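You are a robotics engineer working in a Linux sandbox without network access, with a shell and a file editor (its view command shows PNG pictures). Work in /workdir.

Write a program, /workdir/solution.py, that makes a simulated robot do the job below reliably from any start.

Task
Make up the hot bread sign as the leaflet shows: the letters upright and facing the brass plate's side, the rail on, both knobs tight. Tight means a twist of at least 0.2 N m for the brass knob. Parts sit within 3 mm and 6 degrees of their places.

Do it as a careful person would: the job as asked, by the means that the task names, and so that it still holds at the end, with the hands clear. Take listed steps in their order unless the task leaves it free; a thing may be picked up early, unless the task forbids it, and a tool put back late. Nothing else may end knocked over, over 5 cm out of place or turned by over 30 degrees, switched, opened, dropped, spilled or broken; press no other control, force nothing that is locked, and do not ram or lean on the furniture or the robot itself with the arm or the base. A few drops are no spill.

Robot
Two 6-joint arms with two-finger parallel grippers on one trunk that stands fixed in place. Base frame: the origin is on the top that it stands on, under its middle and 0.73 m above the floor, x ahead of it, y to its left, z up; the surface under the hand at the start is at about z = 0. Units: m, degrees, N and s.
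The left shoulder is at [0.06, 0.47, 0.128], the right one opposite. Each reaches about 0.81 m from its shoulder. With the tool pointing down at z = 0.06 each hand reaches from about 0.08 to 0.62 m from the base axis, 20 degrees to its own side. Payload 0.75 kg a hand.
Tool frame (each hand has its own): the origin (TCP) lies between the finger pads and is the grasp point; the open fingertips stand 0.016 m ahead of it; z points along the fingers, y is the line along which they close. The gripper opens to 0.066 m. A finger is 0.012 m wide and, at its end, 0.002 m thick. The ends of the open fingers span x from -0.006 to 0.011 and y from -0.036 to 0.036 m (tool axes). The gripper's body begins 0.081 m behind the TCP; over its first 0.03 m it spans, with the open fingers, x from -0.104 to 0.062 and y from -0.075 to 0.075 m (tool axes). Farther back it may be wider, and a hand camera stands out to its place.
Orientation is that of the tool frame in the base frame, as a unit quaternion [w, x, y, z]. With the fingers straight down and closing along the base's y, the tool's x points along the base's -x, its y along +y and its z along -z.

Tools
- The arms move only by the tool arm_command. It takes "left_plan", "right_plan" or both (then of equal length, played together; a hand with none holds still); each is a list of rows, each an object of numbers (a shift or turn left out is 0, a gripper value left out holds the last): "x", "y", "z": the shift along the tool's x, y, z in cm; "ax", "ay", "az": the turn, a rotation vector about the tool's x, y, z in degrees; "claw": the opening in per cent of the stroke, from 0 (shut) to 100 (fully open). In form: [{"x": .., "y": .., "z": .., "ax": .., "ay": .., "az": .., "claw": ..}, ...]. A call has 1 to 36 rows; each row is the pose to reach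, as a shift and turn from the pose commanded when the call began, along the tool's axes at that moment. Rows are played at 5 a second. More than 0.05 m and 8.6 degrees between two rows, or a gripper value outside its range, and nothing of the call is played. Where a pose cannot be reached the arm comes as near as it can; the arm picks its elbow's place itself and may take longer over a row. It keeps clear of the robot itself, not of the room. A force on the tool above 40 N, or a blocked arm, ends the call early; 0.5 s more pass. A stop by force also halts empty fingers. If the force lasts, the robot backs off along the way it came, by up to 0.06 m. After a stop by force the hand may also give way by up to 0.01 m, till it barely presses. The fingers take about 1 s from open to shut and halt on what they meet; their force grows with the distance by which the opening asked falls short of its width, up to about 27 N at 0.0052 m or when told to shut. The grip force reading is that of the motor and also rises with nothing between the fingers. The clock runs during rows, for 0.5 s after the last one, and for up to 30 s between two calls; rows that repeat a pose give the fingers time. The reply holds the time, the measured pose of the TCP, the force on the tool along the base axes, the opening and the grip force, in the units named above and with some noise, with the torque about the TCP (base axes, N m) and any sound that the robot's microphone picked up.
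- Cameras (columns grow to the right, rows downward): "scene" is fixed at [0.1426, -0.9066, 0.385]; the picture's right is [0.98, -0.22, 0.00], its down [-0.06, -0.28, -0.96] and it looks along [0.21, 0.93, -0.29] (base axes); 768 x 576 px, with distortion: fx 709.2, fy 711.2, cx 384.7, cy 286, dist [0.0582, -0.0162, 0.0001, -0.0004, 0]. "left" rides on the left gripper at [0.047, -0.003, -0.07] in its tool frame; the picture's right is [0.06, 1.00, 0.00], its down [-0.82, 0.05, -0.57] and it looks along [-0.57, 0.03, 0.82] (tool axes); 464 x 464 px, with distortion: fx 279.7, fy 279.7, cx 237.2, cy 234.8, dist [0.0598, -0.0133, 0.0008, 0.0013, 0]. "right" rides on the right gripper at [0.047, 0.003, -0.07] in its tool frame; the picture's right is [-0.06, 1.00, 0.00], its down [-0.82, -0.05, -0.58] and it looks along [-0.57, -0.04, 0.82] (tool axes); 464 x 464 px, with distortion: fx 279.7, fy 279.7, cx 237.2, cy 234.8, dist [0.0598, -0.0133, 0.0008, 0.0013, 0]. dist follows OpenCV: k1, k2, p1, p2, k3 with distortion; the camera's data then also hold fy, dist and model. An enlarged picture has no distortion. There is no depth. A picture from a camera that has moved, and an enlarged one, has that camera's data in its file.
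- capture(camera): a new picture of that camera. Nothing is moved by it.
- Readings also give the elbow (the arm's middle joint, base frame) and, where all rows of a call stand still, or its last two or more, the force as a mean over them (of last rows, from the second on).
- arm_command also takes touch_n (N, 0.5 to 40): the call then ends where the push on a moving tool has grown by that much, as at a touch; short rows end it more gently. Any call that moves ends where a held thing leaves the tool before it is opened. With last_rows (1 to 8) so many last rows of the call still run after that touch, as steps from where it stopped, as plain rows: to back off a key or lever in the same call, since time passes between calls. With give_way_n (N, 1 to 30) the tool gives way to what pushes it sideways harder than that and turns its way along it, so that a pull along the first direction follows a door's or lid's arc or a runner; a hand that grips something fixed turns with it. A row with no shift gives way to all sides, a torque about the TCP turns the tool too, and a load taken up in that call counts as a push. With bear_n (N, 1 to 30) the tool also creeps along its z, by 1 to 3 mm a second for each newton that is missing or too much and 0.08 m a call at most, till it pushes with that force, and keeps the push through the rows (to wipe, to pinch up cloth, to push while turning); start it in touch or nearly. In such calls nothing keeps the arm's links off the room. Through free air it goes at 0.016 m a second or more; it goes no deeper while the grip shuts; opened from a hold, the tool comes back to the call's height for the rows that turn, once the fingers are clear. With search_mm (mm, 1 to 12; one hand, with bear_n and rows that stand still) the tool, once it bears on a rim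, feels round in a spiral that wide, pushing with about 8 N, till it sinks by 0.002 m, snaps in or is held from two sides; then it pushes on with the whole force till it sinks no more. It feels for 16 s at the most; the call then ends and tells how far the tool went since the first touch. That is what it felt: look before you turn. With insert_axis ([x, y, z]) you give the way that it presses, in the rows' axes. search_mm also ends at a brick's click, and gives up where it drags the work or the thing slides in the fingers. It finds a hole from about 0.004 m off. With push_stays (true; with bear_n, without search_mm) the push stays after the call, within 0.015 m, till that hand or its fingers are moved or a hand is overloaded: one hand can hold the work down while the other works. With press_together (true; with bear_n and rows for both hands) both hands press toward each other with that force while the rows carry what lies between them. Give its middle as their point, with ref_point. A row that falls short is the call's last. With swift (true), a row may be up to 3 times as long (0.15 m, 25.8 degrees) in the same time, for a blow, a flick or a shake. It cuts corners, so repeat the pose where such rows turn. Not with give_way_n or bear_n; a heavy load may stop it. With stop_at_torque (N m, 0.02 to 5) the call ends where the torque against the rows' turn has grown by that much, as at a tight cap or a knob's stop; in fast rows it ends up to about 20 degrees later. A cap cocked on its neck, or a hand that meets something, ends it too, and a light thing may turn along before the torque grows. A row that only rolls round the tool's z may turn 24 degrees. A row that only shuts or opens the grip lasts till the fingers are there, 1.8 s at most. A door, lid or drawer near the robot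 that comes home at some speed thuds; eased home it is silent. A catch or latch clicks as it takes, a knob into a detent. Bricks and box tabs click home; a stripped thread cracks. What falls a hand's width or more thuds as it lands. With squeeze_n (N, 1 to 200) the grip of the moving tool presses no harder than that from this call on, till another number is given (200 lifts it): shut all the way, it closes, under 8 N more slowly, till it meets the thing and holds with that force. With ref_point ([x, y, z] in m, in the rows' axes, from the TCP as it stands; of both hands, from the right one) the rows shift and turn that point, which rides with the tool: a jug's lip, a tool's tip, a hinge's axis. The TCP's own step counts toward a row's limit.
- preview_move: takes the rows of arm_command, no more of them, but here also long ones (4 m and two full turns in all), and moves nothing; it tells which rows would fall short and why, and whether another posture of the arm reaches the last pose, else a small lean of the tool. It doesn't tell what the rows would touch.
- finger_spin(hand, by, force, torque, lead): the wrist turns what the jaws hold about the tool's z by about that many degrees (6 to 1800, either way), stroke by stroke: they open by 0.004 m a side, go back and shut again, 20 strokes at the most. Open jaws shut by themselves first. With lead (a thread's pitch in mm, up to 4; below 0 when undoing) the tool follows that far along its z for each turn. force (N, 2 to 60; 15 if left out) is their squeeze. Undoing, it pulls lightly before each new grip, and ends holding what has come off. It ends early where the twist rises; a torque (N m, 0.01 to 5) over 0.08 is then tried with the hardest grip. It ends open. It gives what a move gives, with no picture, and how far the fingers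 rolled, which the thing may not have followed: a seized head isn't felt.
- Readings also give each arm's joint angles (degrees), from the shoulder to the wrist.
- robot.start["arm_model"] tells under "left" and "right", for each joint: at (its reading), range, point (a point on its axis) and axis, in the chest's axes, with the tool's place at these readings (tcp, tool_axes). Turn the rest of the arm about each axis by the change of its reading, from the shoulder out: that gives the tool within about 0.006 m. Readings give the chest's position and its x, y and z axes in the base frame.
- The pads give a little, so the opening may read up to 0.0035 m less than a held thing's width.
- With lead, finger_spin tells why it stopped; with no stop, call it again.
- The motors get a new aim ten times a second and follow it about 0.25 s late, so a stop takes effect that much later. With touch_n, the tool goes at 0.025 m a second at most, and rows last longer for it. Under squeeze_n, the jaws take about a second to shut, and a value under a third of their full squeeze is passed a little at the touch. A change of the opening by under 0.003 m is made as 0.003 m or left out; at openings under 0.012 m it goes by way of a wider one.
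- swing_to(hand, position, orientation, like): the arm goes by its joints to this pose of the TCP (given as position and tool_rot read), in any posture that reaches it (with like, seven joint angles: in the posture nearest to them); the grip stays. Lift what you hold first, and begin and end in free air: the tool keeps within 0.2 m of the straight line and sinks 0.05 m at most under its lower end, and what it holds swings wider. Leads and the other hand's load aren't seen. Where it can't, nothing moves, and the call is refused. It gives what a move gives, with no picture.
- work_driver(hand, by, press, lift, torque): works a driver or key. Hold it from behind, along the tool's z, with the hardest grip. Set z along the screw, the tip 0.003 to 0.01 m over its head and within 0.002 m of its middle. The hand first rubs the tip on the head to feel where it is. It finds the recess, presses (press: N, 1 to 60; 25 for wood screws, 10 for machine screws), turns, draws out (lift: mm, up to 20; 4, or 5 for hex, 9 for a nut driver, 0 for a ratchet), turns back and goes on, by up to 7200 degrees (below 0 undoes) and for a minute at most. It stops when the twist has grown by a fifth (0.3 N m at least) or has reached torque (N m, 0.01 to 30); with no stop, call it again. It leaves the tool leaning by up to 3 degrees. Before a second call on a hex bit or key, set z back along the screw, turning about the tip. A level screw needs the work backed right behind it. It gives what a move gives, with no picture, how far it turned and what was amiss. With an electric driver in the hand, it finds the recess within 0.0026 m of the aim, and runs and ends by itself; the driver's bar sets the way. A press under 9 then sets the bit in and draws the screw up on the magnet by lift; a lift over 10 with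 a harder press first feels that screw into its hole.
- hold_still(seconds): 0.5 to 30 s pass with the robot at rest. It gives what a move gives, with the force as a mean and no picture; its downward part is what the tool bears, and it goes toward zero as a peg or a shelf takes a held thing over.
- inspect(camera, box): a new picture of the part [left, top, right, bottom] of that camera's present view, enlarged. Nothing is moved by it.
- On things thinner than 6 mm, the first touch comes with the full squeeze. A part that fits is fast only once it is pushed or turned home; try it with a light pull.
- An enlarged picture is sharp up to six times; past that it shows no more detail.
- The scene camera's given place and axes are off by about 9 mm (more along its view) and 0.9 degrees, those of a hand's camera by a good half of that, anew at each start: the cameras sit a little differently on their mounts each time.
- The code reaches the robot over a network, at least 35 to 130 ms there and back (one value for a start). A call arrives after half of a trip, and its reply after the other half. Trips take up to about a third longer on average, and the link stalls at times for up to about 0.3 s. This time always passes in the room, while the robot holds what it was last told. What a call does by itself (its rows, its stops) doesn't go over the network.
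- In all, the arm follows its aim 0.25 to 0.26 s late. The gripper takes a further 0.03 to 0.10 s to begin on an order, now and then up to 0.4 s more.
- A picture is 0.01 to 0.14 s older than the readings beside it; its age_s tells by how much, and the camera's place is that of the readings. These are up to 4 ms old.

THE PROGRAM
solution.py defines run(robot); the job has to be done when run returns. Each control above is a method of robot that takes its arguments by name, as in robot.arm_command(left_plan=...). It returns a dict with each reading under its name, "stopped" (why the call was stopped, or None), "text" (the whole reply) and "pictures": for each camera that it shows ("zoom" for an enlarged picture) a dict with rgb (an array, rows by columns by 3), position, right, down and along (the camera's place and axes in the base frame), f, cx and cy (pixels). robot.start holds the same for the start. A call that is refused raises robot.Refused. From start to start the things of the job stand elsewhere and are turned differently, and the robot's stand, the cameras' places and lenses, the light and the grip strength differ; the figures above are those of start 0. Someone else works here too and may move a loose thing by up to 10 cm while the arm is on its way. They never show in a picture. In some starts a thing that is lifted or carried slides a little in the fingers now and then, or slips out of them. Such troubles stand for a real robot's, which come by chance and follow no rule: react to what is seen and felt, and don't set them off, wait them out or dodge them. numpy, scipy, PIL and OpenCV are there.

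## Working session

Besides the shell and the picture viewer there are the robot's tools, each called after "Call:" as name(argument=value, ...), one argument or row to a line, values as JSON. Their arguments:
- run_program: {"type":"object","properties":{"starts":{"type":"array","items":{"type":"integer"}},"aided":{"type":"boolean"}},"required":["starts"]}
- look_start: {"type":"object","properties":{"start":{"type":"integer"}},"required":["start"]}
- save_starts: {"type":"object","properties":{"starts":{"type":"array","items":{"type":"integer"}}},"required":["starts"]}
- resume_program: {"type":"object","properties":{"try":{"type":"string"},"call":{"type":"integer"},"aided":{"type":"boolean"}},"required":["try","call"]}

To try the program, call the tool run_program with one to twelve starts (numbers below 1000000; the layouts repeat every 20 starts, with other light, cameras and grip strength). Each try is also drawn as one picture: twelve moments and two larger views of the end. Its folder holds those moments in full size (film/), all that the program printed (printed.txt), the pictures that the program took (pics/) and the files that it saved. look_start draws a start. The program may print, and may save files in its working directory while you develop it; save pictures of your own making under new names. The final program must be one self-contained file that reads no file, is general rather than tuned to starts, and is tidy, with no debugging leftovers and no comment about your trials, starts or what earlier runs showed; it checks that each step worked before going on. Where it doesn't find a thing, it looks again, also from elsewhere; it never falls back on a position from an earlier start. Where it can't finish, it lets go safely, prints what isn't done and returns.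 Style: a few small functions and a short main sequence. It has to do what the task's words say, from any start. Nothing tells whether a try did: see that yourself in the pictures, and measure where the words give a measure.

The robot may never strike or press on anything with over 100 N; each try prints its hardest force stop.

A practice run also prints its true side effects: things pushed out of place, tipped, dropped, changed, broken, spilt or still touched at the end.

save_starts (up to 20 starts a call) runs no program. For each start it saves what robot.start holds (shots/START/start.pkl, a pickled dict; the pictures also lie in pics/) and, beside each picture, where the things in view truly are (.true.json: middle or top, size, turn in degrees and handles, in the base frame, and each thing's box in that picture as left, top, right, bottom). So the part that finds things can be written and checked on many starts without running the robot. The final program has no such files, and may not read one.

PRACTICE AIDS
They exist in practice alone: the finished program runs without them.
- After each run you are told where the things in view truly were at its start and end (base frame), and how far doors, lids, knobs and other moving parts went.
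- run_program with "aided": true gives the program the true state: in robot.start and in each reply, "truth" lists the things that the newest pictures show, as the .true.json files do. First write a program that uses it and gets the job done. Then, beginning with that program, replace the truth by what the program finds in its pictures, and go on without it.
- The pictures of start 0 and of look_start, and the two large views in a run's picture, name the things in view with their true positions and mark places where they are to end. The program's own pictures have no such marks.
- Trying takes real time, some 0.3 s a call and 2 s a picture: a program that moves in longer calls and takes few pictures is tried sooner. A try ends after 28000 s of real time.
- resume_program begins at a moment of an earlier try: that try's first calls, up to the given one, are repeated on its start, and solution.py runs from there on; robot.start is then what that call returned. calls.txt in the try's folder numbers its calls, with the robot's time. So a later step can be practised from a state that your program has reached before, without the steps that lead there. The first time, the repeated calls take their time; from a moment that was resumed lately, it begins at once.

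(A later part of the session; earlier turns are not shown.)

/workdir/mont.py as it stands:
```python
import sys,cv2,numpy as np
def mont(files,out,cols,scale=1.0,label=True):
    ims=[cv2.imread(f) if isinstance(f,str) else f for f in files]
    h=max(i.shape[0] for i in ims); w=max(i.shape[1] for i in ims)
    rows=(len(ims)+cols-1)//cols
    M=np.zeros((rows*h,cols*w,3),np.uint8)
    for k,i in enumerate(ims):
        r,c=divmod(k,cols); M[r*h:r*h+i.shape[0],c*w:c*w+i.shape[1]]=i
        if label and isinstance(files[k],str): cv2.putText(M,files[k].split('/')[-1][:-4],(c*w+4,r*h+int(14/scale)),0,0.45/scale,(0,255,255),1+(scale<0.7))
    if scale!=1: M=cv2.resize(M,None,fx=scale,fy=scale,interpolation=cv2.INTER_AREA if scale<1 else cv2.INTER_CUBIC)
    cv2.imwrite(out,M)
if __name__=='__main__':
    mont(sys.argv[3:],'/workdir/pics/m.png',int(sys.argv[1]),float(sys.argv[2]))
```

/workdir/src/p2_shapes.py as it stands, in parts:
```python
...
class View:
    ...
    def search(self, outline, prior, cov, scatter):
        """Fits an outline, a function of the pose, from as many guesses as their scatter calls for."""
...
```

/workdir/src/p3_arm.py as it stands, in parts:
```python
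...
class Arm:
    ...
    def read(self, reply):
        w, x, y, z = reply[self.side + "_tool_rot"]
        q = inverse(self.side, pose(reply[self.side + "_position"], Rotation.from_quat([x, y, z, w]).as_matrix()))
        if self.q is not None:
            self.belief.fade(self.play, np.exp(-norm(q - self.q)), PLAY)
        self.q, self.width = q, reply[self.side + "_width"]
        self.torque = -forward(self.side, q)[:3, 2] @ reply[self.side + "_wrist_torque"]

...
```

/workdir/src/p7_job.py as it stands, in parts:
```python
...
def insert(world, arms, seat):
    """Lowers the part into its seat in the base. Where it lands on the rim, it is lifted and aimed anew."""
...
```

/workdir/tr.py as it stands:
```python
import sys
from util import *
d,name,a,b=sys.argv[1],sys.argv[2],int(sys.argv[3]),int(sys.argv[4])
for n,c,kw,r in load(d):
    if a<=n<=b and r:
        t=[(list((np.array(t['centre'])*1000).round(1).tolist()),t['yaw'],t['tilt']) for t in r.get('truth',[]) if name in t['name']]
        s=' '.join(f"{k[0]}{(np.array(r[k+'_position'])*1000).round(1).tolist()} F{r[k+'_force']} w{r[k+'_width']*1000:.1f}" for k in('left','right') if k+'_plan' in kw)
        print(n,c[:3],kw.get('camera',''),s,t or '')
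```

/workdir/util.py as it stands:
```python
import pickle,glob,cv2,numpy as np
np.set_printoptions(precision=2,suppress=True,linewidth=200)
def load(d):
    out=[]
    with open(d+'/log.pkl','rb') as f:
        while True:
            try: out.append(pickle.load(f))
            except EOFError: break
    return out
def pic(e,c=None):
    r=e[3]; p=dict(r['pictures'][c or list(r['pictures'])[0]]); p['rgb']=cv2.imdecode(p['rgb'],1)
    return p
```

```bash
cd /workdir && cat > /tmp/w.py <<'E'
import sys; sys.path.insert(0,'/workdir')
src=open('tight.py').read().split("    for S in strokes:")[0]
exec(src+'''    for S in strokes:
        dy=[(a[2]-b[2]+180)%360-180 for a,b in zip(S,S[1:])]; dq=[abs(b[1]-a[1]) for a,b in zip(S,S[1:])]
        w=[round(x[4]*1e4)-240 for x in S]
        if max(w)-min(w)>1 or sum(dq)<280 or '119' in d and S[0][7]=='left': print(d.split('start')[1],S[0][7][0],S[0][0],f"F{np.median([x[5] for x in S]):.0f} z{S[-1][6]*1000:.0f} tilt{S[0][8]['tilt']}-{S[-1][8]['tilt']} slip {sum(dq)-sum(dy):.0f}",*w)
''')
E
python3 /tmp/w.py 021; awk '$1>=975 && $1<=1135' runs/021_start119/dev.txt | cut -c1-190 | grep -v REPLY | head -48
```

```text
114 r 737 F21 z98 tilt0-0 slip 98 11 8 6 10 8 -9 -20 -25 -35 -104 -127 -240
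114 r 795 F21 z98 tilt0-0 slip 98 6 4 0 -19 -68 -184 -240
114 r 856 F21 z98 tilt0-0 slip 116 5 10 3 6 5 8 2 -11 -89 -104 -132 -152 -240
114 r 899 F21 z98 tilt0-0 slip 118 10 13 5 3 5 5 3 -5 -20 -57 -75 -95 -118
116 r 645 F33 z98 tilt0-0 slip 19 4 4 4 6 6
116 l 777 F33 z102 tilt0-0 slip -0 6 6 6 6 6 6 6 6 6 6 6 4 4 4 4 6
116 l 882 F33 z98 tilt0-0 slip 19 6 4 4 4 9
117 r 667 F33 z102 tilt0-0 slip 2 7 7 7 7 7 7 7 7 3 3 3 3 7 7 7
117 r 706 F33 z100 tilt0-0 slip -2 7 7 7 7 7 7 3 3 3 7 7 7 7 7 7
117 r 769 F33 z98 tilt0-0 slip 22 11 3 3 7 11
117 l 835 F33 z103 tilt0-0 slip 1 11 11 11 11 11 11 7 7 7 7 7 7 7 7 7 7
117 l 954 F33 z98 tilt0-0 slip 4 3 3 3 3 3
118 r 608 F33 z104 tilt0-0 slip -1 10 10 10 10 6 6 6 6 6 6 6 6 6 6 6
118 r 694 F33 z100 tilt0-0 slip -2 6 6 6 6 6 6 2 2 2 2 2 2 2 2 2
118 r 717 F33 z99 tilt0-0 slip 3 6 6 6 6 6 6 6 6 6 6 6 6 6 2 2
118 r 737 F33 z99 tilt0-0 slip 2 10 10 10 10 10 10 10 6 6 6 6 6 6 6 6
118 r 760 F33 z98 tilt0-0 slip 15 10 10 6 2 2
118 l 969 F33 z98 tilt0-0 slip 26 6 10 6 2 6
119 r 686 F26 z102 tilt0-0 slip 4 8 8 8 8 6 6 6 6 6 6 3 3 3 3 3
119 r 707 F26 z101 tilt0-0 slip 6 11 11 8 8 8 8 8 8 8 6 6 3 3 3 3
119 r 794 F26 z98 tilt0-0 slip 79 3 3 3 8 8 3 -21 -89 -129 -240
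119 r 832 F26 z98 tilt0-0 slip 71 11 8 8 3 3 -5 -32 -240
119 r 903 F26 z98 tilt0-0 slip 214 11 8 11 11 8 11 11 11 11 6 6 -8 -13 -16 -19 -29 -83 -240
119 r 958 F26 z98 tilt0-0 slip 146 11 11 11 11 6 14 6 14 11 11 11 6 6 6 8
119 l 1024 F26 z104 tilt0-0 slip -1 6 6 6 6 6 6 6 6 6 6 6 6 6 6 6
119 l 1078 F26 z103 tilt0-0 slip 10 11 11 8 6 6 6 6 6 6 6 6 6 6 6 6
119 r 1223 F26 z98 tilt0-0 slip 98 11 8 11 3 -16 -102 -240
119 r 1262 F26 z98 tilt0-0 slip 64 11 6 6 11 11 8 6 6 11 11
120 r 695 F33 z99 tilt0-0 slip 19 8 12 12 5 5
120 l 896 F33 z98 tilt0-0 slip 20 5 5 5 5 5 8
127 r 539 F23 z102 tilt0-0 slip 4 8 6 6 6 6 6 6 6 6 6 6 6 6 6 6
127 r 562 F23 z101 tilt0-0 slip 6 8 8 8 8 8 8 8 8 6 6 6 6 6 6 6
127 r 583 F23 z100 tilt0-0 slip 7 11 8 8 8 8 8 8 8 6 6 6 6 6 6 6
127 r 647 F23 z99 tilt0-0 slip 106 8 8 8 11 13 8 11 8 -8 -90 -109 -139 -233 -240
127 r 692 F23 z99 tilt0-0 slip 64 6 4 -19 -120
978 l sees knob 1.00/62 d[-1.6 -0.6 -0.5] [-0. 0.1 -0.3] -> [428.8 355.2 -0.1] [-0. -0. -1.1]
980 l sees knob 0.80/62 0.80/62 d[-0.7 -0. -1.2] [0. -0. 0.6] -> [428.4 355.2 -0.1] [-0. -0. -0.6]
985 settle 5 [array([-2.25, 0.26, -2.87])]
989 l sees knob 0.80/35 0.85/36 d[2. 0.1 0.1] [-0. -0.2 0. ] -> [-1.7 0.1 17.6] [180. 0.2 180. ]
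993 l sees base 0.92/185 d[1.3 -1. 0.1] [-0. -0. -0.1] -> [238.8 9.3 0. ] [0. -0. -80.1]
994 l sees base 0.94/185 d[0. 0.1 0.1] [0. -0. 0.] -> [238.8 9.3 0. ] [0. -0. -80.1]
994 l sees knob 0.73/35 0.74/36 d[0.2 0.1 0.1] [0.1 -0.1 -0. ] -> [-1.9 0.1 17.5] [-179.9 0.4 -180. ]
996 settle 2 [array([-3.38, 0.6 , 0.02])]
997 l sees base 0.92/175 d[0.1 -0.3 0.1] [-0. 0. -0.] -> [238.7 9.2 0. ] [-0. -0. -80.1]
997 l sees knob 0.77/35 0.78/36 d[-0. -0. -0.] [-0.1 0.1 -0. ] -> [-1.9 0.1 17.5] [-180. 0.2 -180. ]
1002 settle 5 [array([-3.51, 5.65, -1.09])]
1003 PUSH [(array([-1.22, 0.71, 1.61]), [3.4, -3.7, 9.2])]
1004 PUSH [(array([-0.7 , 0.17, 1.33]), [4.3, 0.1, 6.6])]
1004 let go at [-192.7 0.1 90.3] [0. -0.2 -1.1] [(0.0246, [4.3, 0.1, 6.6])]
1007 l sees knob 0.88/62 d[0.1 -0. 0.2] [0. -0. 0.] -> [-192. -0. 91.1] [0. -0. 0.]
1007 ROUTE knob from [205.6 198.2 91.1] [0. -0. -80.1] stops 0 to [205.6 198.2 91.1] [0. -0. -80.1] {'left': '[0. 0. 21.] [180. 0. 180.]'} 0.0
1010 l sees knob 0.92/62 d[0.5 -0.2 -0.2] [-0. -0.1 0. ] -> [-191.9 -0. 91. ] [0. -0. -0.]
1012 l sees knob 0.84/62 d[-0.1 -0. -0.1] [0. -0. 0.] -> [-191.9 -0. 91. ] [0. -0.1 0. ]
1016 settle 4 [array([-0.35, -0.39, -0.46])]
1018 l sees knob 0.56/62 d[1.2 -0.4 -0.3] [-0. -0. -0.] -> [-192. 0. 90.9] [-0. -0. 178.8]
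1022 settle 4 [array([0.61, -3.66, 2.9 ])]
1038 twists False [8, 7, 5, 8, 12, 10, 2, -1, -1, 10, 9, 7, 9, 10] 0.0246
1041 l MISSES knob 0.42/62 -> [-192. -0. 90.4] [0. 0. -176.3]
1041 TROUBLE the knob is no longer where it was
1048 recognise base 1 False 0.80/206 0.84/195 [232. 60. 0.] [0. 0. 99.]
1051 recognise base 1 True 0.58/275 0.62/272 [240. 12. 0.] [0. 0. 99.]
1053 recognise base 2 True 0.58/275 0.87/165 0.62/272 0.87/165 [242. 12.6 0. ] [-0. -0. -79.8]
1056 r sees base 0.54/390 0.68/391 d[2.4 -3.5 0.4] [0. 0.2 -0.6] -> [239. 9.1 0. ] [-0. -0. -80.4]
1060 l sees base 0.69/429 0.69/429 d[-0.9 0.5 0.7] [-0.1 -0. -0.2] -> [239.5 9.5 0.1] [-0. -0. -80.4]
1063 l sees knob 0.93/62 d[0.4 0. -0.6] [-0. 0. 0.] -> [-192. 0. 90.3] [-0. 0. -176.3]
1063 ROUTE knob from [207.5 199. 90.3] [-0. 0. 103.3] stops 0 to [207.5 199. 90.3] [-0. 0. 103.3] {'left': '[0. 0. 21.] [180. 0. -0.]'} 0.0
1065 l sees knob 0.84/62 d[0.4 0.3 -0.4] [-0. 0.1 0. ] -> [-192. -0. 90.1] [-0.1 0.1 -176.3]
1067 l sees knob 0.76/62 d[-0.1 0.1 0.1] [-0. 0. 0.] -> [-192. -0. 90.1] [-0.1 0.1 -176.3]
1070 settle 3 [array([0.56, 0.42, -1.01])]
1072 l sees knob 0.56/62 d[-2.2 0.5 -0. ] [0. 0. -0.] -> [-192.1 0. 90.1] [0. -0. -0.5]
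1076 settle 4 [array([0.1 , 0.06, 0.63])]
1092 twists False [6, 4, 10, 1, 11, 3, 1, 2, 9, -3, 3, 8, 8, 6] 0.0246
1095 l MISSES knob 0.48/62 -> [-192. 0. 89.3] [0. 0. 3.9]
1095 TROUBLE the knob is no longer where it was
1102 recognise base 1 False 0.81/199 0.80/209 [232. 64. 0.] [0. 0. 99.]
1105 recognise base 1 True 0.70/273 0.63/267 [240. 12. 0.] [0. 0. 99.]
1107 recognise base 2 True 0.70/273 0.99/166 0.63/267 0.82/165 [239.2 9.5 -0. ] [0. -0. 99.5]
1109 l MISSES base 0.53/457 0.54/457 -> [239.2 9.5 -0. ] [0. -0. 99.5]
1112 r sees base 0.56/381 0.57/381 d[0.8 0.2 0.9] [-0.1 -0.1 0. ] -> [239. 9.4 0. ] [0. -0. 99.5]
1116 l sees knob 1.00/62 d[0.1 -0.2 -0.3] [-0. -0. 0.] -> [-192. 0. 89.2] [0. -0. 3.9]
1116 ROUTE knob from [207.4 198.7 89.2] [-0. -0. -76.7] stops 0 to [207.4 198.7 89.2] [-0. -0. -76.7] {'left': '[0. 0. 21.] [180. 0. 180.]'} 0.0
1118 l sees knob 0.90/62 d[-0.7 -0.1 -0.4] [0. -0. 0.] -> [-192.1 -0. 89. ] [0. -0.1 3.9]
1120 l sees knob 0.84/62 d[0.2 0.2 0.3] [-0. -0. -0.] -> [-192.1 -0. 89.1] [0. -0.1 3.9]
```

```bash
cd /workdir && cat > turns.py <<'E'
import sys; sys.path.insert(0,'/workdir')
src=open('tight.py').read().split("    for S in strokes:")[0]
exec(src+'''    for side in('right','left'):
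        SS=[S for S in strokes if S[0][7]==side]; A=[x for S in SS for x in S]
        if not A: continue
        tot=np.cumsum([0]+[(a[2]-b[2]+180)%360-180 for a,b in zip(A,A[1:])])
        free=[x[3] for x,t in zip(A,tot) if t<tot[-1]-40 and x not in [S[0] for S in SS]]
        k=np.argmax(tot>tot[-1]-30)
        print(d.split('start')[1],side[0],'yaw0',A[0][2],'tot',tot[-1],f'free {np.mean(free):.3f} {np.std(free):.3f} {max(free)}',*[f"{t:.0f}:{x[3]*100:.0f}" for x,t in list(zip(A,tot))[k:k+9]])
''')
E
python3 turns.py 021 018_start107 018_start108
```

```text
107 r yaw0 127.0 tot 2168.0 free 0.047 0.050 0.18 2144:3 2165:23 2168:29
108 r yaw0 -73.0 tot 2170.0 free 0.051 0.039 0.13 2160:23 2165:33 2170:46
114 r yaw0 175.0 tot 2180.0 free 0.054 0.038 0.13 2157:8 2157:1 2165:26 2169:33 2169:27 2169:10 2171:16 2171:16 2171:20
116 r yaw0 -34.0 tot 2176.0 free 0.046 0.042 0.16 2156:6 2157:-4 2170:32 2173:44 2176:43 2176:31
116 l yaw0 148.0 tot 2175.0 free 0.050 0.044 0.18 2156:21 2156:-5 2168:33 2172:51 2175:51 2175:40
117 r yaw0 46.0 tot 2178.0 free 0.047 0.068 0.2 2162:11 2162:-5 2170:34 2174:49 2178:53 2178:48
117 l yaw0 73.0 tot 2190.0 free 0.036 0.047 0.15 2176:14 2182:25 2186:37 2190:47
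118 r yaw0 -7.0 tot 2174.0 free 0.058 0.044 0.14 2151:8 2151:4 2167:29 2167:25 2169:45 2174:46
118 l yaw0 -22.0 tot 2174.0 free 0.043 0.049 0.15 2162:25 2162:-2 2171:30 2171:23 2171:39 2174:43
119 r yaw0 -36.0 tot 2184.0 free 0.039 0.047 0.14 2157:12 2162:10 2174:24 2174:20 2174:12 2175:10 2174:44 2174:27 2174:1
119 l yaw0 82.0 tot 606.0 free 0.058 0.039 0.11 584:8 606:6
120 r yaw0 -22.0 tot 2169.0 free 0.057 0.041 0.16 2150:6 2150:1 2169:30 2169:28 2169:17 2169:36
120 l yaw0 -128.0 tot 2178.0 free 0.052 0.046 0.16 2157:8 2171:44 2175:54 2178:48 2178:33
127 r yaw0 -105.0 tot 2173.0 free 0.029 0.045 0.15 2159:14 2165:14 2166:20 2166:15 2166:9 2172:24 2172:4 2172:15 2172:28
```

```bash
cd /workdir && awk '$1>=395 && $1<=422' runs/021_start122/dev.txt | cut -c1-190; echo; awk '$1>=80 && $1<=131' runs/021_start113/dev.txt | cut -c1-190; python3 mont.py 3 0.62 runs/021_start122/f418.jpg runs/021_start122/f419.jpg runs/021_start113/f099.jpg runs/021_start113/f101.jpg runs/021_start120/f094.jpg runs/021_start120/f164.jpg
```

```text
395 PUSH [(array([0.17, 0.35, -0.84]), [0.6, -2.1, 7.0])]
396 PUSH [(array([-0.18, 0.03, 2.55]), [3.4, -4.7, 17.7])]
396 let go at [155.9 0. 16.6] [0. -0.1 0. ] [(0.0081, [3.4, -4.7, 17.7])]
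399 l sees tile 0.98/58 d[0.5 -0. 0.8] [0.1 -0.1 -0.4] -> [155.1 0. 16.4] [0.1 -0. -0.2]
399 ROUTE rail from [414. 67.8 18. ] [0. -0. 92.1] stops 0 to [250.6 19.4 70. ] [0. 0. 73.3] {'left': '[152. -0. 18.5] [180. 0. -0.]', 'right': '[-194. 0. 18.5] [180. 0. 180.]'} 0.0
402 l sees rail 0.77/246 0.75/252 d[-0.4 -4.4 0.9] [-0.2 0.1 0.5] -> [415.1 67.8 18. ] [0. -0. 92.3]
404 r sees rail 0.79/260 0.79/260 d[0. -0.8 -0.2] [-0.1 0. 0.1] -> [415.4 67.8 18. ] [0. -0. 92.3]
406 l sees rail 0.85/185 d[0.3 0.4 -0.5] [-0. -0.1 -0. ] -> [415.3 67.8 18. ] [0. -0. 92.3]
407 r sees rail 0.87/202 d[-0.9 -0.6 -0.3] [0. 0. -0.1] -> [415.3 67.7 18. ] [0. 0. 92.3]
412 settle 5 [array([0.56, -0.08, -0.7 ]), array([1.29, -0.67, 1.01])]
416 l sees rail 0.83/116 0.85/116 d[0.6 -0.2 0.8] [-0. -0.1 0. ] -> [-152.2 0.2 16.7] [180. 0.1 -0. ]
417 r sees rail 0.82/127 0.82/127 d[0.3 0.5 1.7] [0. -0.4 0.2] -> [-193.3 0.5 17.9] [-180. 0.4 179.8]
419 l MISSES base 0.00/0 -> [249.2 19.5 0.1] [0. 0. 73.2]
419 TROUBLE the base is no longer where it was
421 settle 0 [array([0.69, 0.36, -2.14]), array([-0.23, 2.16, 0.94])]
422 l sees base 0.76/69 0.76/69 d[-1.1 -0.3 0.2] [-0.1 0.1 0. ] -> [249.1 19.1 0.1] [0. 0. 73.2]
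422 l sees rail 0.80/114 0.81/111 d[-0. -0. 0.9] [-0.1 0.3 -0. ] -> [-152.3 0.2 15.8] [179.9 -0.2 -0. ]

81 settle 3 [array([-0.43, -0.09, 0.25])]
85 r sees tile 0.95/66 d[-0.5 0.6 0.1] [-0.1 0.3 -0. ] -> [2.9 -0.6 49.3] [179.9 -0.3 0. ]
88 settle 0 [array([-1.14, -0.13, 2.53])]
89 r MISSES base 0.00/0 -> [273.2 -32.1 0. ] [0. 0. -95.9]
89 r sees tile 0.98/66 d[-0.1 -0. -0.2] [-0. -0.1 -0.1] -> [2.9 -0.6 49.5] [179.9 -0.1 0.1]
90 settle 1 [array([0.07, -1.05, 0.28])]
91 r MISSES base 0.00/0 -> [273.2 -32.1 0. ] [0. 0. -95.9]
91 r sees tile 0.95/66 d[-0. -0. -0.] [-0. 0. 0.1] -> [2.9 -0.6 49.5] [179.9 -0.1 0. ]
92 settle 1 [array([0.26, -0.35, -0.95])]
93 PUSH [(array([0.14, 0.97, 2.53]), [1.3, 2.5, 9.7])]
93 let go at [-20.3 -125.9 0.5] [0.4 0.1 95.5] [(0.0081, [1.3, 2.5, 9.7])]
95 ROUTE tile P from [150. 0. 0.] [0. 0. 0.] stops 0 to [289.2 122.1 16. ] [0. 0. -95.9] {'left': '[3. 0. 50.] [180. 0. 180.]'} 0.0
99 l sees tile 0.62/86 0.72/86 d[-0.8 -3.6 0.3] [-0.1 0.1 -2.5] -> [149.6 -2.2 0. ] [0. 0. -2.4]
101 l MISSES tile 0.51/86 0.51/86 -> [149.6 -2.2 0. ] [0. 0. -2.4]
101 TROUBLE the tile is no longer where it was
108 recognise base 1 True 0.85/479 0.92/479 [276. -24. 0.] [0. 0. 84.]
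111 recognise base 2 True 0.85/479 0.89/552 0.92/479 0.95/552 [273.5 -32.1 -0. ] [0. -0. -96.1]
113 l sees base 1.00/340 d[-0.3 -0.6 -0.4] [-0.2 -0. 0.1] -> [273.6 -32.1 -0. ] [0. -0. -96.]
117 r sees base 0.96/461 d[-0.4 -0.5 0.1] [0. 0. 0.] -> [273.4 -31.9 -0. ] [0. -0. -96.]
121 l MISSES tile 0.48/86 0.55/86 -> [149.5 -2.1 0. ] [0. 0. -2.4]
124 r sees tile 0.68/86 0.64/86 d[1.6 -0.7 -0.5] [-0.1 -0.1 -0.1] -> [150.1 -2.3 -0. ] [-0. 0. -2.5]
124 ROUTE tile P from [150.1 -2.3 -0. ] [-0. 0. -2.5] stops 0 to [289.7 122.2 16. ] [0. -0. -96.] {'left': '[2.9 0. 50.6] [180. 12. 180.]'} 0.0
127 l sees tile 0.68/86 0.75/86 d[-0.2 -0.9 0.2] [-0.1 0. -1. ] -> [150.1 -2.5 -0. ] [0. 0. -3.4]
129 l MISSES tile 0.51/87 0.59/87 -> [150.1 -2.5 -0. ] [0. 0. -3.4]
129 TROUBLE the tile is no longer where it was[ WARN:0@0.006] global loadsave.cpp:275 findDecoder imread_('runs/021_start122/f418.jpg'): can't open/read file: check file path/integrity
Traceback (most recent call last):
  File "/workdir/mont.py", line 13, in <module>
    mont(sys.argv[3:],'/workdir/pics/m.png',int(sys.argv[1]),float(sys.argv[2]))
    ~~~~^^^^^^^^^^^^^^^^^^^^^^^^^^^^^^^^^^^^^^^^^^^^^^^^^^^^^^^^^^^^^^^^^^^^^^^^
  File "/workdir/mont.py", line 4, in mont
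    h=max(i.shape[0] for i in ims); w=max(i.shape[1] for i in ims)
  File "/workdir/mont.py", line 4, in <genexpr>
    h=max(i.shape[0] for i in ims); w=max(i.shape[1] for i in ims)
          ^^^^^^^
AttributeError: 'NoneType' object has no attribute 'shape'
```

View /workdir/pics/m.png

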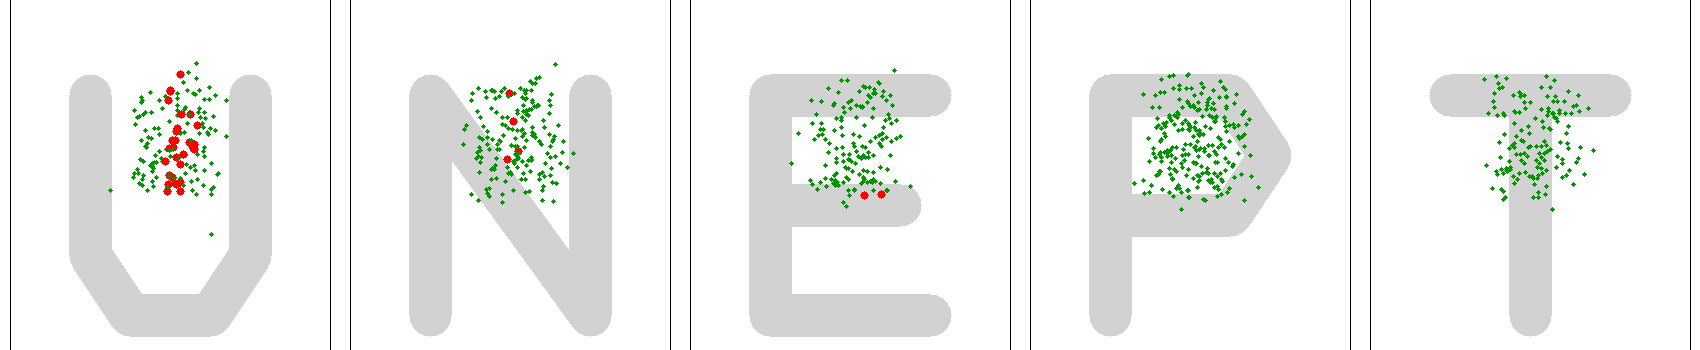

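```bash
cd /workdir && python3 mont.py 3 0.62 runs/021_start122/f419.jpg runs/021_start113/f099.jpg runs/021_start113/f101.jpg runs/021_start120/f094.jpg runs/021_start120/f164.jpg runs/021_start120/f304.jpg
```

```text
(no output)
```

View /workdir/pics/m.png

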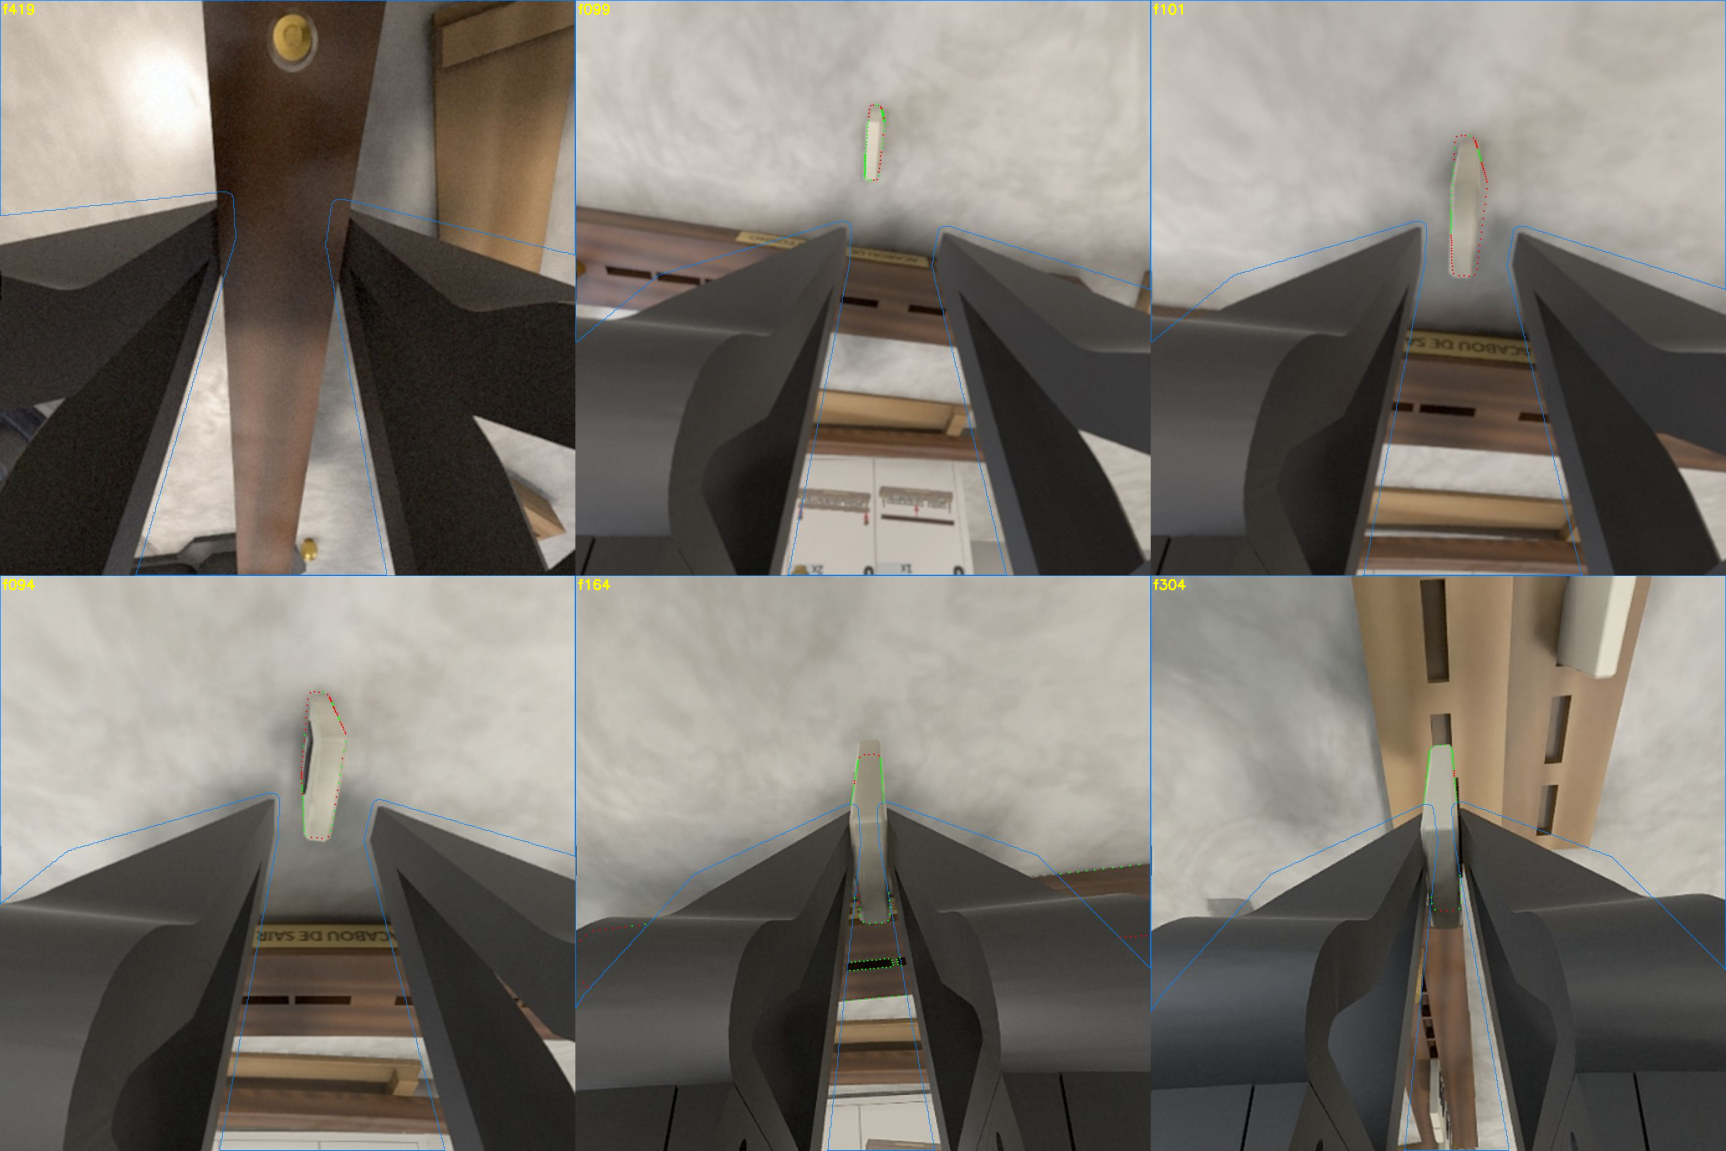

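```bash
cd /workdir && cat > ins.py <<'E'
import sys,re,glob
for d in sorted(sum((glob.glob(f'runs/{g}*') for g in sys.argv[2:]),[])):
    cur=None
    for l in open(d+'/dev.txt'):
        w=l.split()
        if w[1]=='ROUTE': cur=[d.split('start')[1],w[0],w[3] if w[2]=='tile' else w[2],re.search(r"\{'(\w)",l)[1]] if 'stops 0' in l else None; n=0; hand=''
        elif cur and w[1]=='PUSH':
            m=re.search(r'array\(\[(.*?)\]\)',l)[1]; v=[float(x) for x in m.split(',')]; n+=1; cur.append(f"({v[0]:.1f} {v[1]:.1f} {v[2]:.1f})")
        elif cur and len(w)>3 and w[2]=='sees' and w[3] in('tile','knob'): hand=l.split('->')[1].strip()
        elif cur and w[1]=='let':
            if n>=int(sys.argv[1]): print(*cur,'\n     end',' '.join(w[4:11]),'hand',hand)
            cur=None
E
python3 ins.py 5 021
```

```text
110 195 Q l (0.4 -0.1 -0.9) (0.2 -0.3 4.9) (0.4 0.2 7.2) (-2.3 -1.0 5.9) (-0.6 0.0 -0.5) (-1.2 -0.2 2.2) 
     end [-25.2 -0.4 16.2] [-0.3 0.1 -0. ] hand [3.9 -1.9 52.9] [-178.4 0.3 0.1]
114 1003 knob l (1.4 -0.9 3.6) (0.5 -0.8 2.7) (1.1 -0.5 2.4) (0.9 -0.9 1.4) (1.8 -1.5 1.6) 
     end [-189.5 1.7 90.7] [-0.2 -0.4 89.9] [(0.0243, hand [-1.8 -0.8 19.3] [180. 0.4 -150. ]
114 1072 knob l (-0.1 -1.0 3.6) (0.3 -1.5 2.8) (-0.3 -0.1 3.1) (-0.3 0.6 3.2) (-0.3 -0.7 2.4) (-0.4 0.7 2.6) (-0.2 0.4 3.1) (0.1 -0.8 1.9) (0.1 -1.3 2.8) 
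     end [-190. 1.8 91.8] [-0.2 0.1 119.9] [(0.0235, hand [-0.7 0. 18. ] [-179.9 1.4 -180. ]
115 258 U r (-3.2 1.3 5.2) (-1.4 0.6 4.3) (-1.6 0.8 4.9) (-0.9 -0.4 -0.0) (-0.9 -0.6 1.7) 
     end [11. -0.6 15.7] [-0. 0.3 0. ] hand [13.9 0. 48.9] [179.9 13.8 1.8]
116 152 Q l (1.1 -0.1 -0.8) (-0.0 -0.6 5.3) (0.1 -0.3 7.5) (-1.5 -1.4 9.0) (-0.1 0.8 -1.7) (0.1 0.6 5.1) (0.6 -0.5 0.8) (0.4 -0.9 5.0) (0.1 -0.4 7.7) (0.6 0.2 6.2) (-0.3 -1.0 -0.3) (-0.3 -1.0 3.9) 
     end [-24.4 -0.2 17.8] [-0.4 0. -0.1] [(0.0081, hand [4.4 -2.2 52.6] [-178.5 -0.4 0.5]
117 96 P l (-0.7 0.3 7.3) (-0.8 -0.6 0.4) (-0.5 -0.4 5.2) (2.7 0.6 8.1) (3.0 0.8 8.3) (0.3 -0.2 7.8) (-0.0 -0.3 7.5) (0.3 0.2 -0.5) (0.2 0.2 4.4) 
     end [-155.8 -0.8 18.4] [-0.1 -0.1 0.2] [(0.008, hand [4.3 0.9 49.1] [-179.5 -1.2 179.6]
117 241 O r (-0.5 0.4 5.2) (-0.3 0.2 4.8) (0.3 -1.0 4.5) (-1.1 -0.7 4.5) (-0.9 -0.5 4.8) (-0.8 0.3 4.9) (0.7 0.4 -3.8) (0.4 0.4 2.1) 
     end [-83.6 -0.7 16.1] [-0.1 0. -0.1] [(0.008, hand [23.5 -0.4 44.6] [179.5 24.7 -0.1]
118 255 U r (-0.6 -0.3 5.1) (-0.7 -0.3 5.3) (-0.5 0.9 6.0) (-0.5 -0.6 0.9) (-0.7 -1.5 3.2) 
     end [11.2 -1.5 17.1] [0. 0.3 0. ] hand [14.3 -0. 47.3] [179.9 11.4 1.6]
118 312 E r (-0.7 -0.6 4.7) (-0.5 -0.7 4.6) (0.1 0.1 5.3) (-1.5 -0.8 0.5) (-0.9 -0.6 2.7) 
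     end [47.1 -0.7 16.7] [-0.1 -0. -0.3] [(0.0078, hand [2.8 0.4 49.4] [178.8 -1. 0.7]
119 151 Ã r (-0.7 -0.2 4.3) (-0.2 0.2 4.7) (-2.0 0.7 6.2) (-1.4 0.4 4.7) (-0.8 -0.0 7.6) (-0.2 -1.0 3.4) (-0.0 0.1 4.0) (-1.5 -0.8 0.9) (-5.4 -1.3 7.0) (0.3 -1.2 -2.6) (-0.2 -0.8 4.5) 
     end [-120.4 0.1 18.3] [-0.1 0.4 -0.3] [(0.0081, hand [27. -0.7 46.1] [-179.3 21.9 1. ]
119 445 T r (-0.4 0.2 6.5) (-0.3 0.2 6.1) (-0.9 1.1 7.0) (-1.5 -0.0 5.8) (-0.4 -1.6 -1.1) (-0.6 -1.2 2.6) 
     end [118.4 -0.2 16.6] [-0.1 0.2 -0.2] [(0.0081, hand [4. 0.2 51.4] [178.8 1.6 0.5]
121 86 P l (0.4 -0.3 5.6) (0.2 -0.2 5.7) (0.7 -0.0 6.0) (-0.5 0.6 6.2) (1.2 1.3 7.0) (-0.6 0.7 -1.9) (-0.4 0.4 3.7) 
     end [-155.3 -0.5 17.7] [0.1 -0. -0.2] [(0.0082, hand [3.6 0.7 49.4] [-179.8 1. 179.6]
122 346 E l (0.0 -2.0 8.4) (0.5 -0.7 5.2) (-0.9 -1.1 6.3) (0.2 0.3 -0.8) (-0.2 0.0 2.5) 
     end [155.9 0. 16.6] [0. -0.1 0. ] hand [3.4 -2.3 51.5] [-177.2 -1.5 -0.3]
```

```bash
cd /workdir && awk '$1>=88 && $1<=99' runs/021_start119/dev.txt | cut -c1-190; python3 tr.py runs/021_start119 "letter p" 90 99 | cut -c1-150; python3 mont.py 3 0.62 runs/021_start127/f703.jpg runs/021_start127/f706.jpg runs/021_start127/f708.jpg runs/021_start119/f1109.jpg runs/021_start119/f1112.jpg runs/021_start119/f1041.jpg
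```

```text
88 r sees base 1.00/76 d[-1.1 0.5 0.3] [0.1 0.1 0.1] -> [239.9 -2.6 0. ] [0. 0. -79.8]
88 r sees tile 0.78/59 0.80/59 d[-0. 0. 0.] [0. -0. 0.1] -> [2.3 -0.1 50. ] [179.3 -0.2 0. ]
89 settle 1 [array([0.39, 1.04, -1.36])]
90 r sees base 0.94/16 d[-0. 0.4 -0.1] [-0. -0. 0.] -> [239.9 -2.6 0. ] [0. 0. -79.8]
90 r sees tile 0.93/59 d[-0. 0. -0.] [0. -0. 0.] -> [2.2 -0.2 50.1] [179.3 -0.2 0. ]
91 settle 1 [array([0.5 , 0.01, -0.52])]
92 PUSH [(array([-0.49, 1.62, 2.14]), [2.1, 8.4, 11.4])]
92 let go at [-19.5 -86.6 0.1] [-0.1 -0.1 19.9] [(0.0084, [2.1, 8.4, 11.4])]
94 ROUTE tile P from [150. 0. 0.] [0. 0. -60.] stops 0 to [212.3 149.9 16. ] [0. 0. -79.8] {'left': '[3. 0. 50.] [180. 0. 180.]'} 0.0
98 l sees tile 0.72/86 0.87/86 d[8.2 2.9 -0. ] [0. -0. 0.3] -> [156.3 -5.4 0. ] [0. -0. -59.7]
98 TROUBLE the tile is no longer where it was
90 cap right  [([157.0, 2.0, 42.0], -59.0, 0)]
91 arm  r[150.8, 15.0, 53.2] F[-0.7, -2.7, 4.0] w8.4 [([157.0, 2.0, 33.0], -59.0, 0)]
92 arm  r[151.5, 16.6, 49.9] F[2.1, 8.4, 11.4] w8.4 [([157.0, 3.0, 29.0], -59.0, 0)]
93 arm  r[151.6, 15.5, 49.6] F[-1.7, -10.8, -3.9] w26.2 [([157.0, 3.0, 29.0], -59.0, 0)]
94 arm  r[151.4, 12.6, 86.3] F[-0.5, 0.3, -7.8] w26.2 [([157.0, 3.0, 29.0], -59.0, 0)]
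95 arm  r[152.2, 11.1, 189.9] F[-2.0, -12.4, -7.4] w26.2 [([157.0, 3.0, 29.0], -59.0, 0)]
96 arm  r[271.8, -494.3, 298.0] F[11.0, 0.7, 6.9] w26.2 [([157.0, 3.0, 29.0], -59.0, 0)]
97 arm  l[160.6, 1.1, 194.6] F[-4.2, 23.5, -9.9] w25.9 [([157.0, 3.0, 29.0], -59.0, 0)]
98 cap left  [([157.0, 3.0, 29.0], -59.0, 0)]
99 arm  l[160.8, 0.4, 194.7] F[-1.8, 4.2, -4.4] w35.9 [([157.0, 3.0, 29.0], -59.0, 0)]
```

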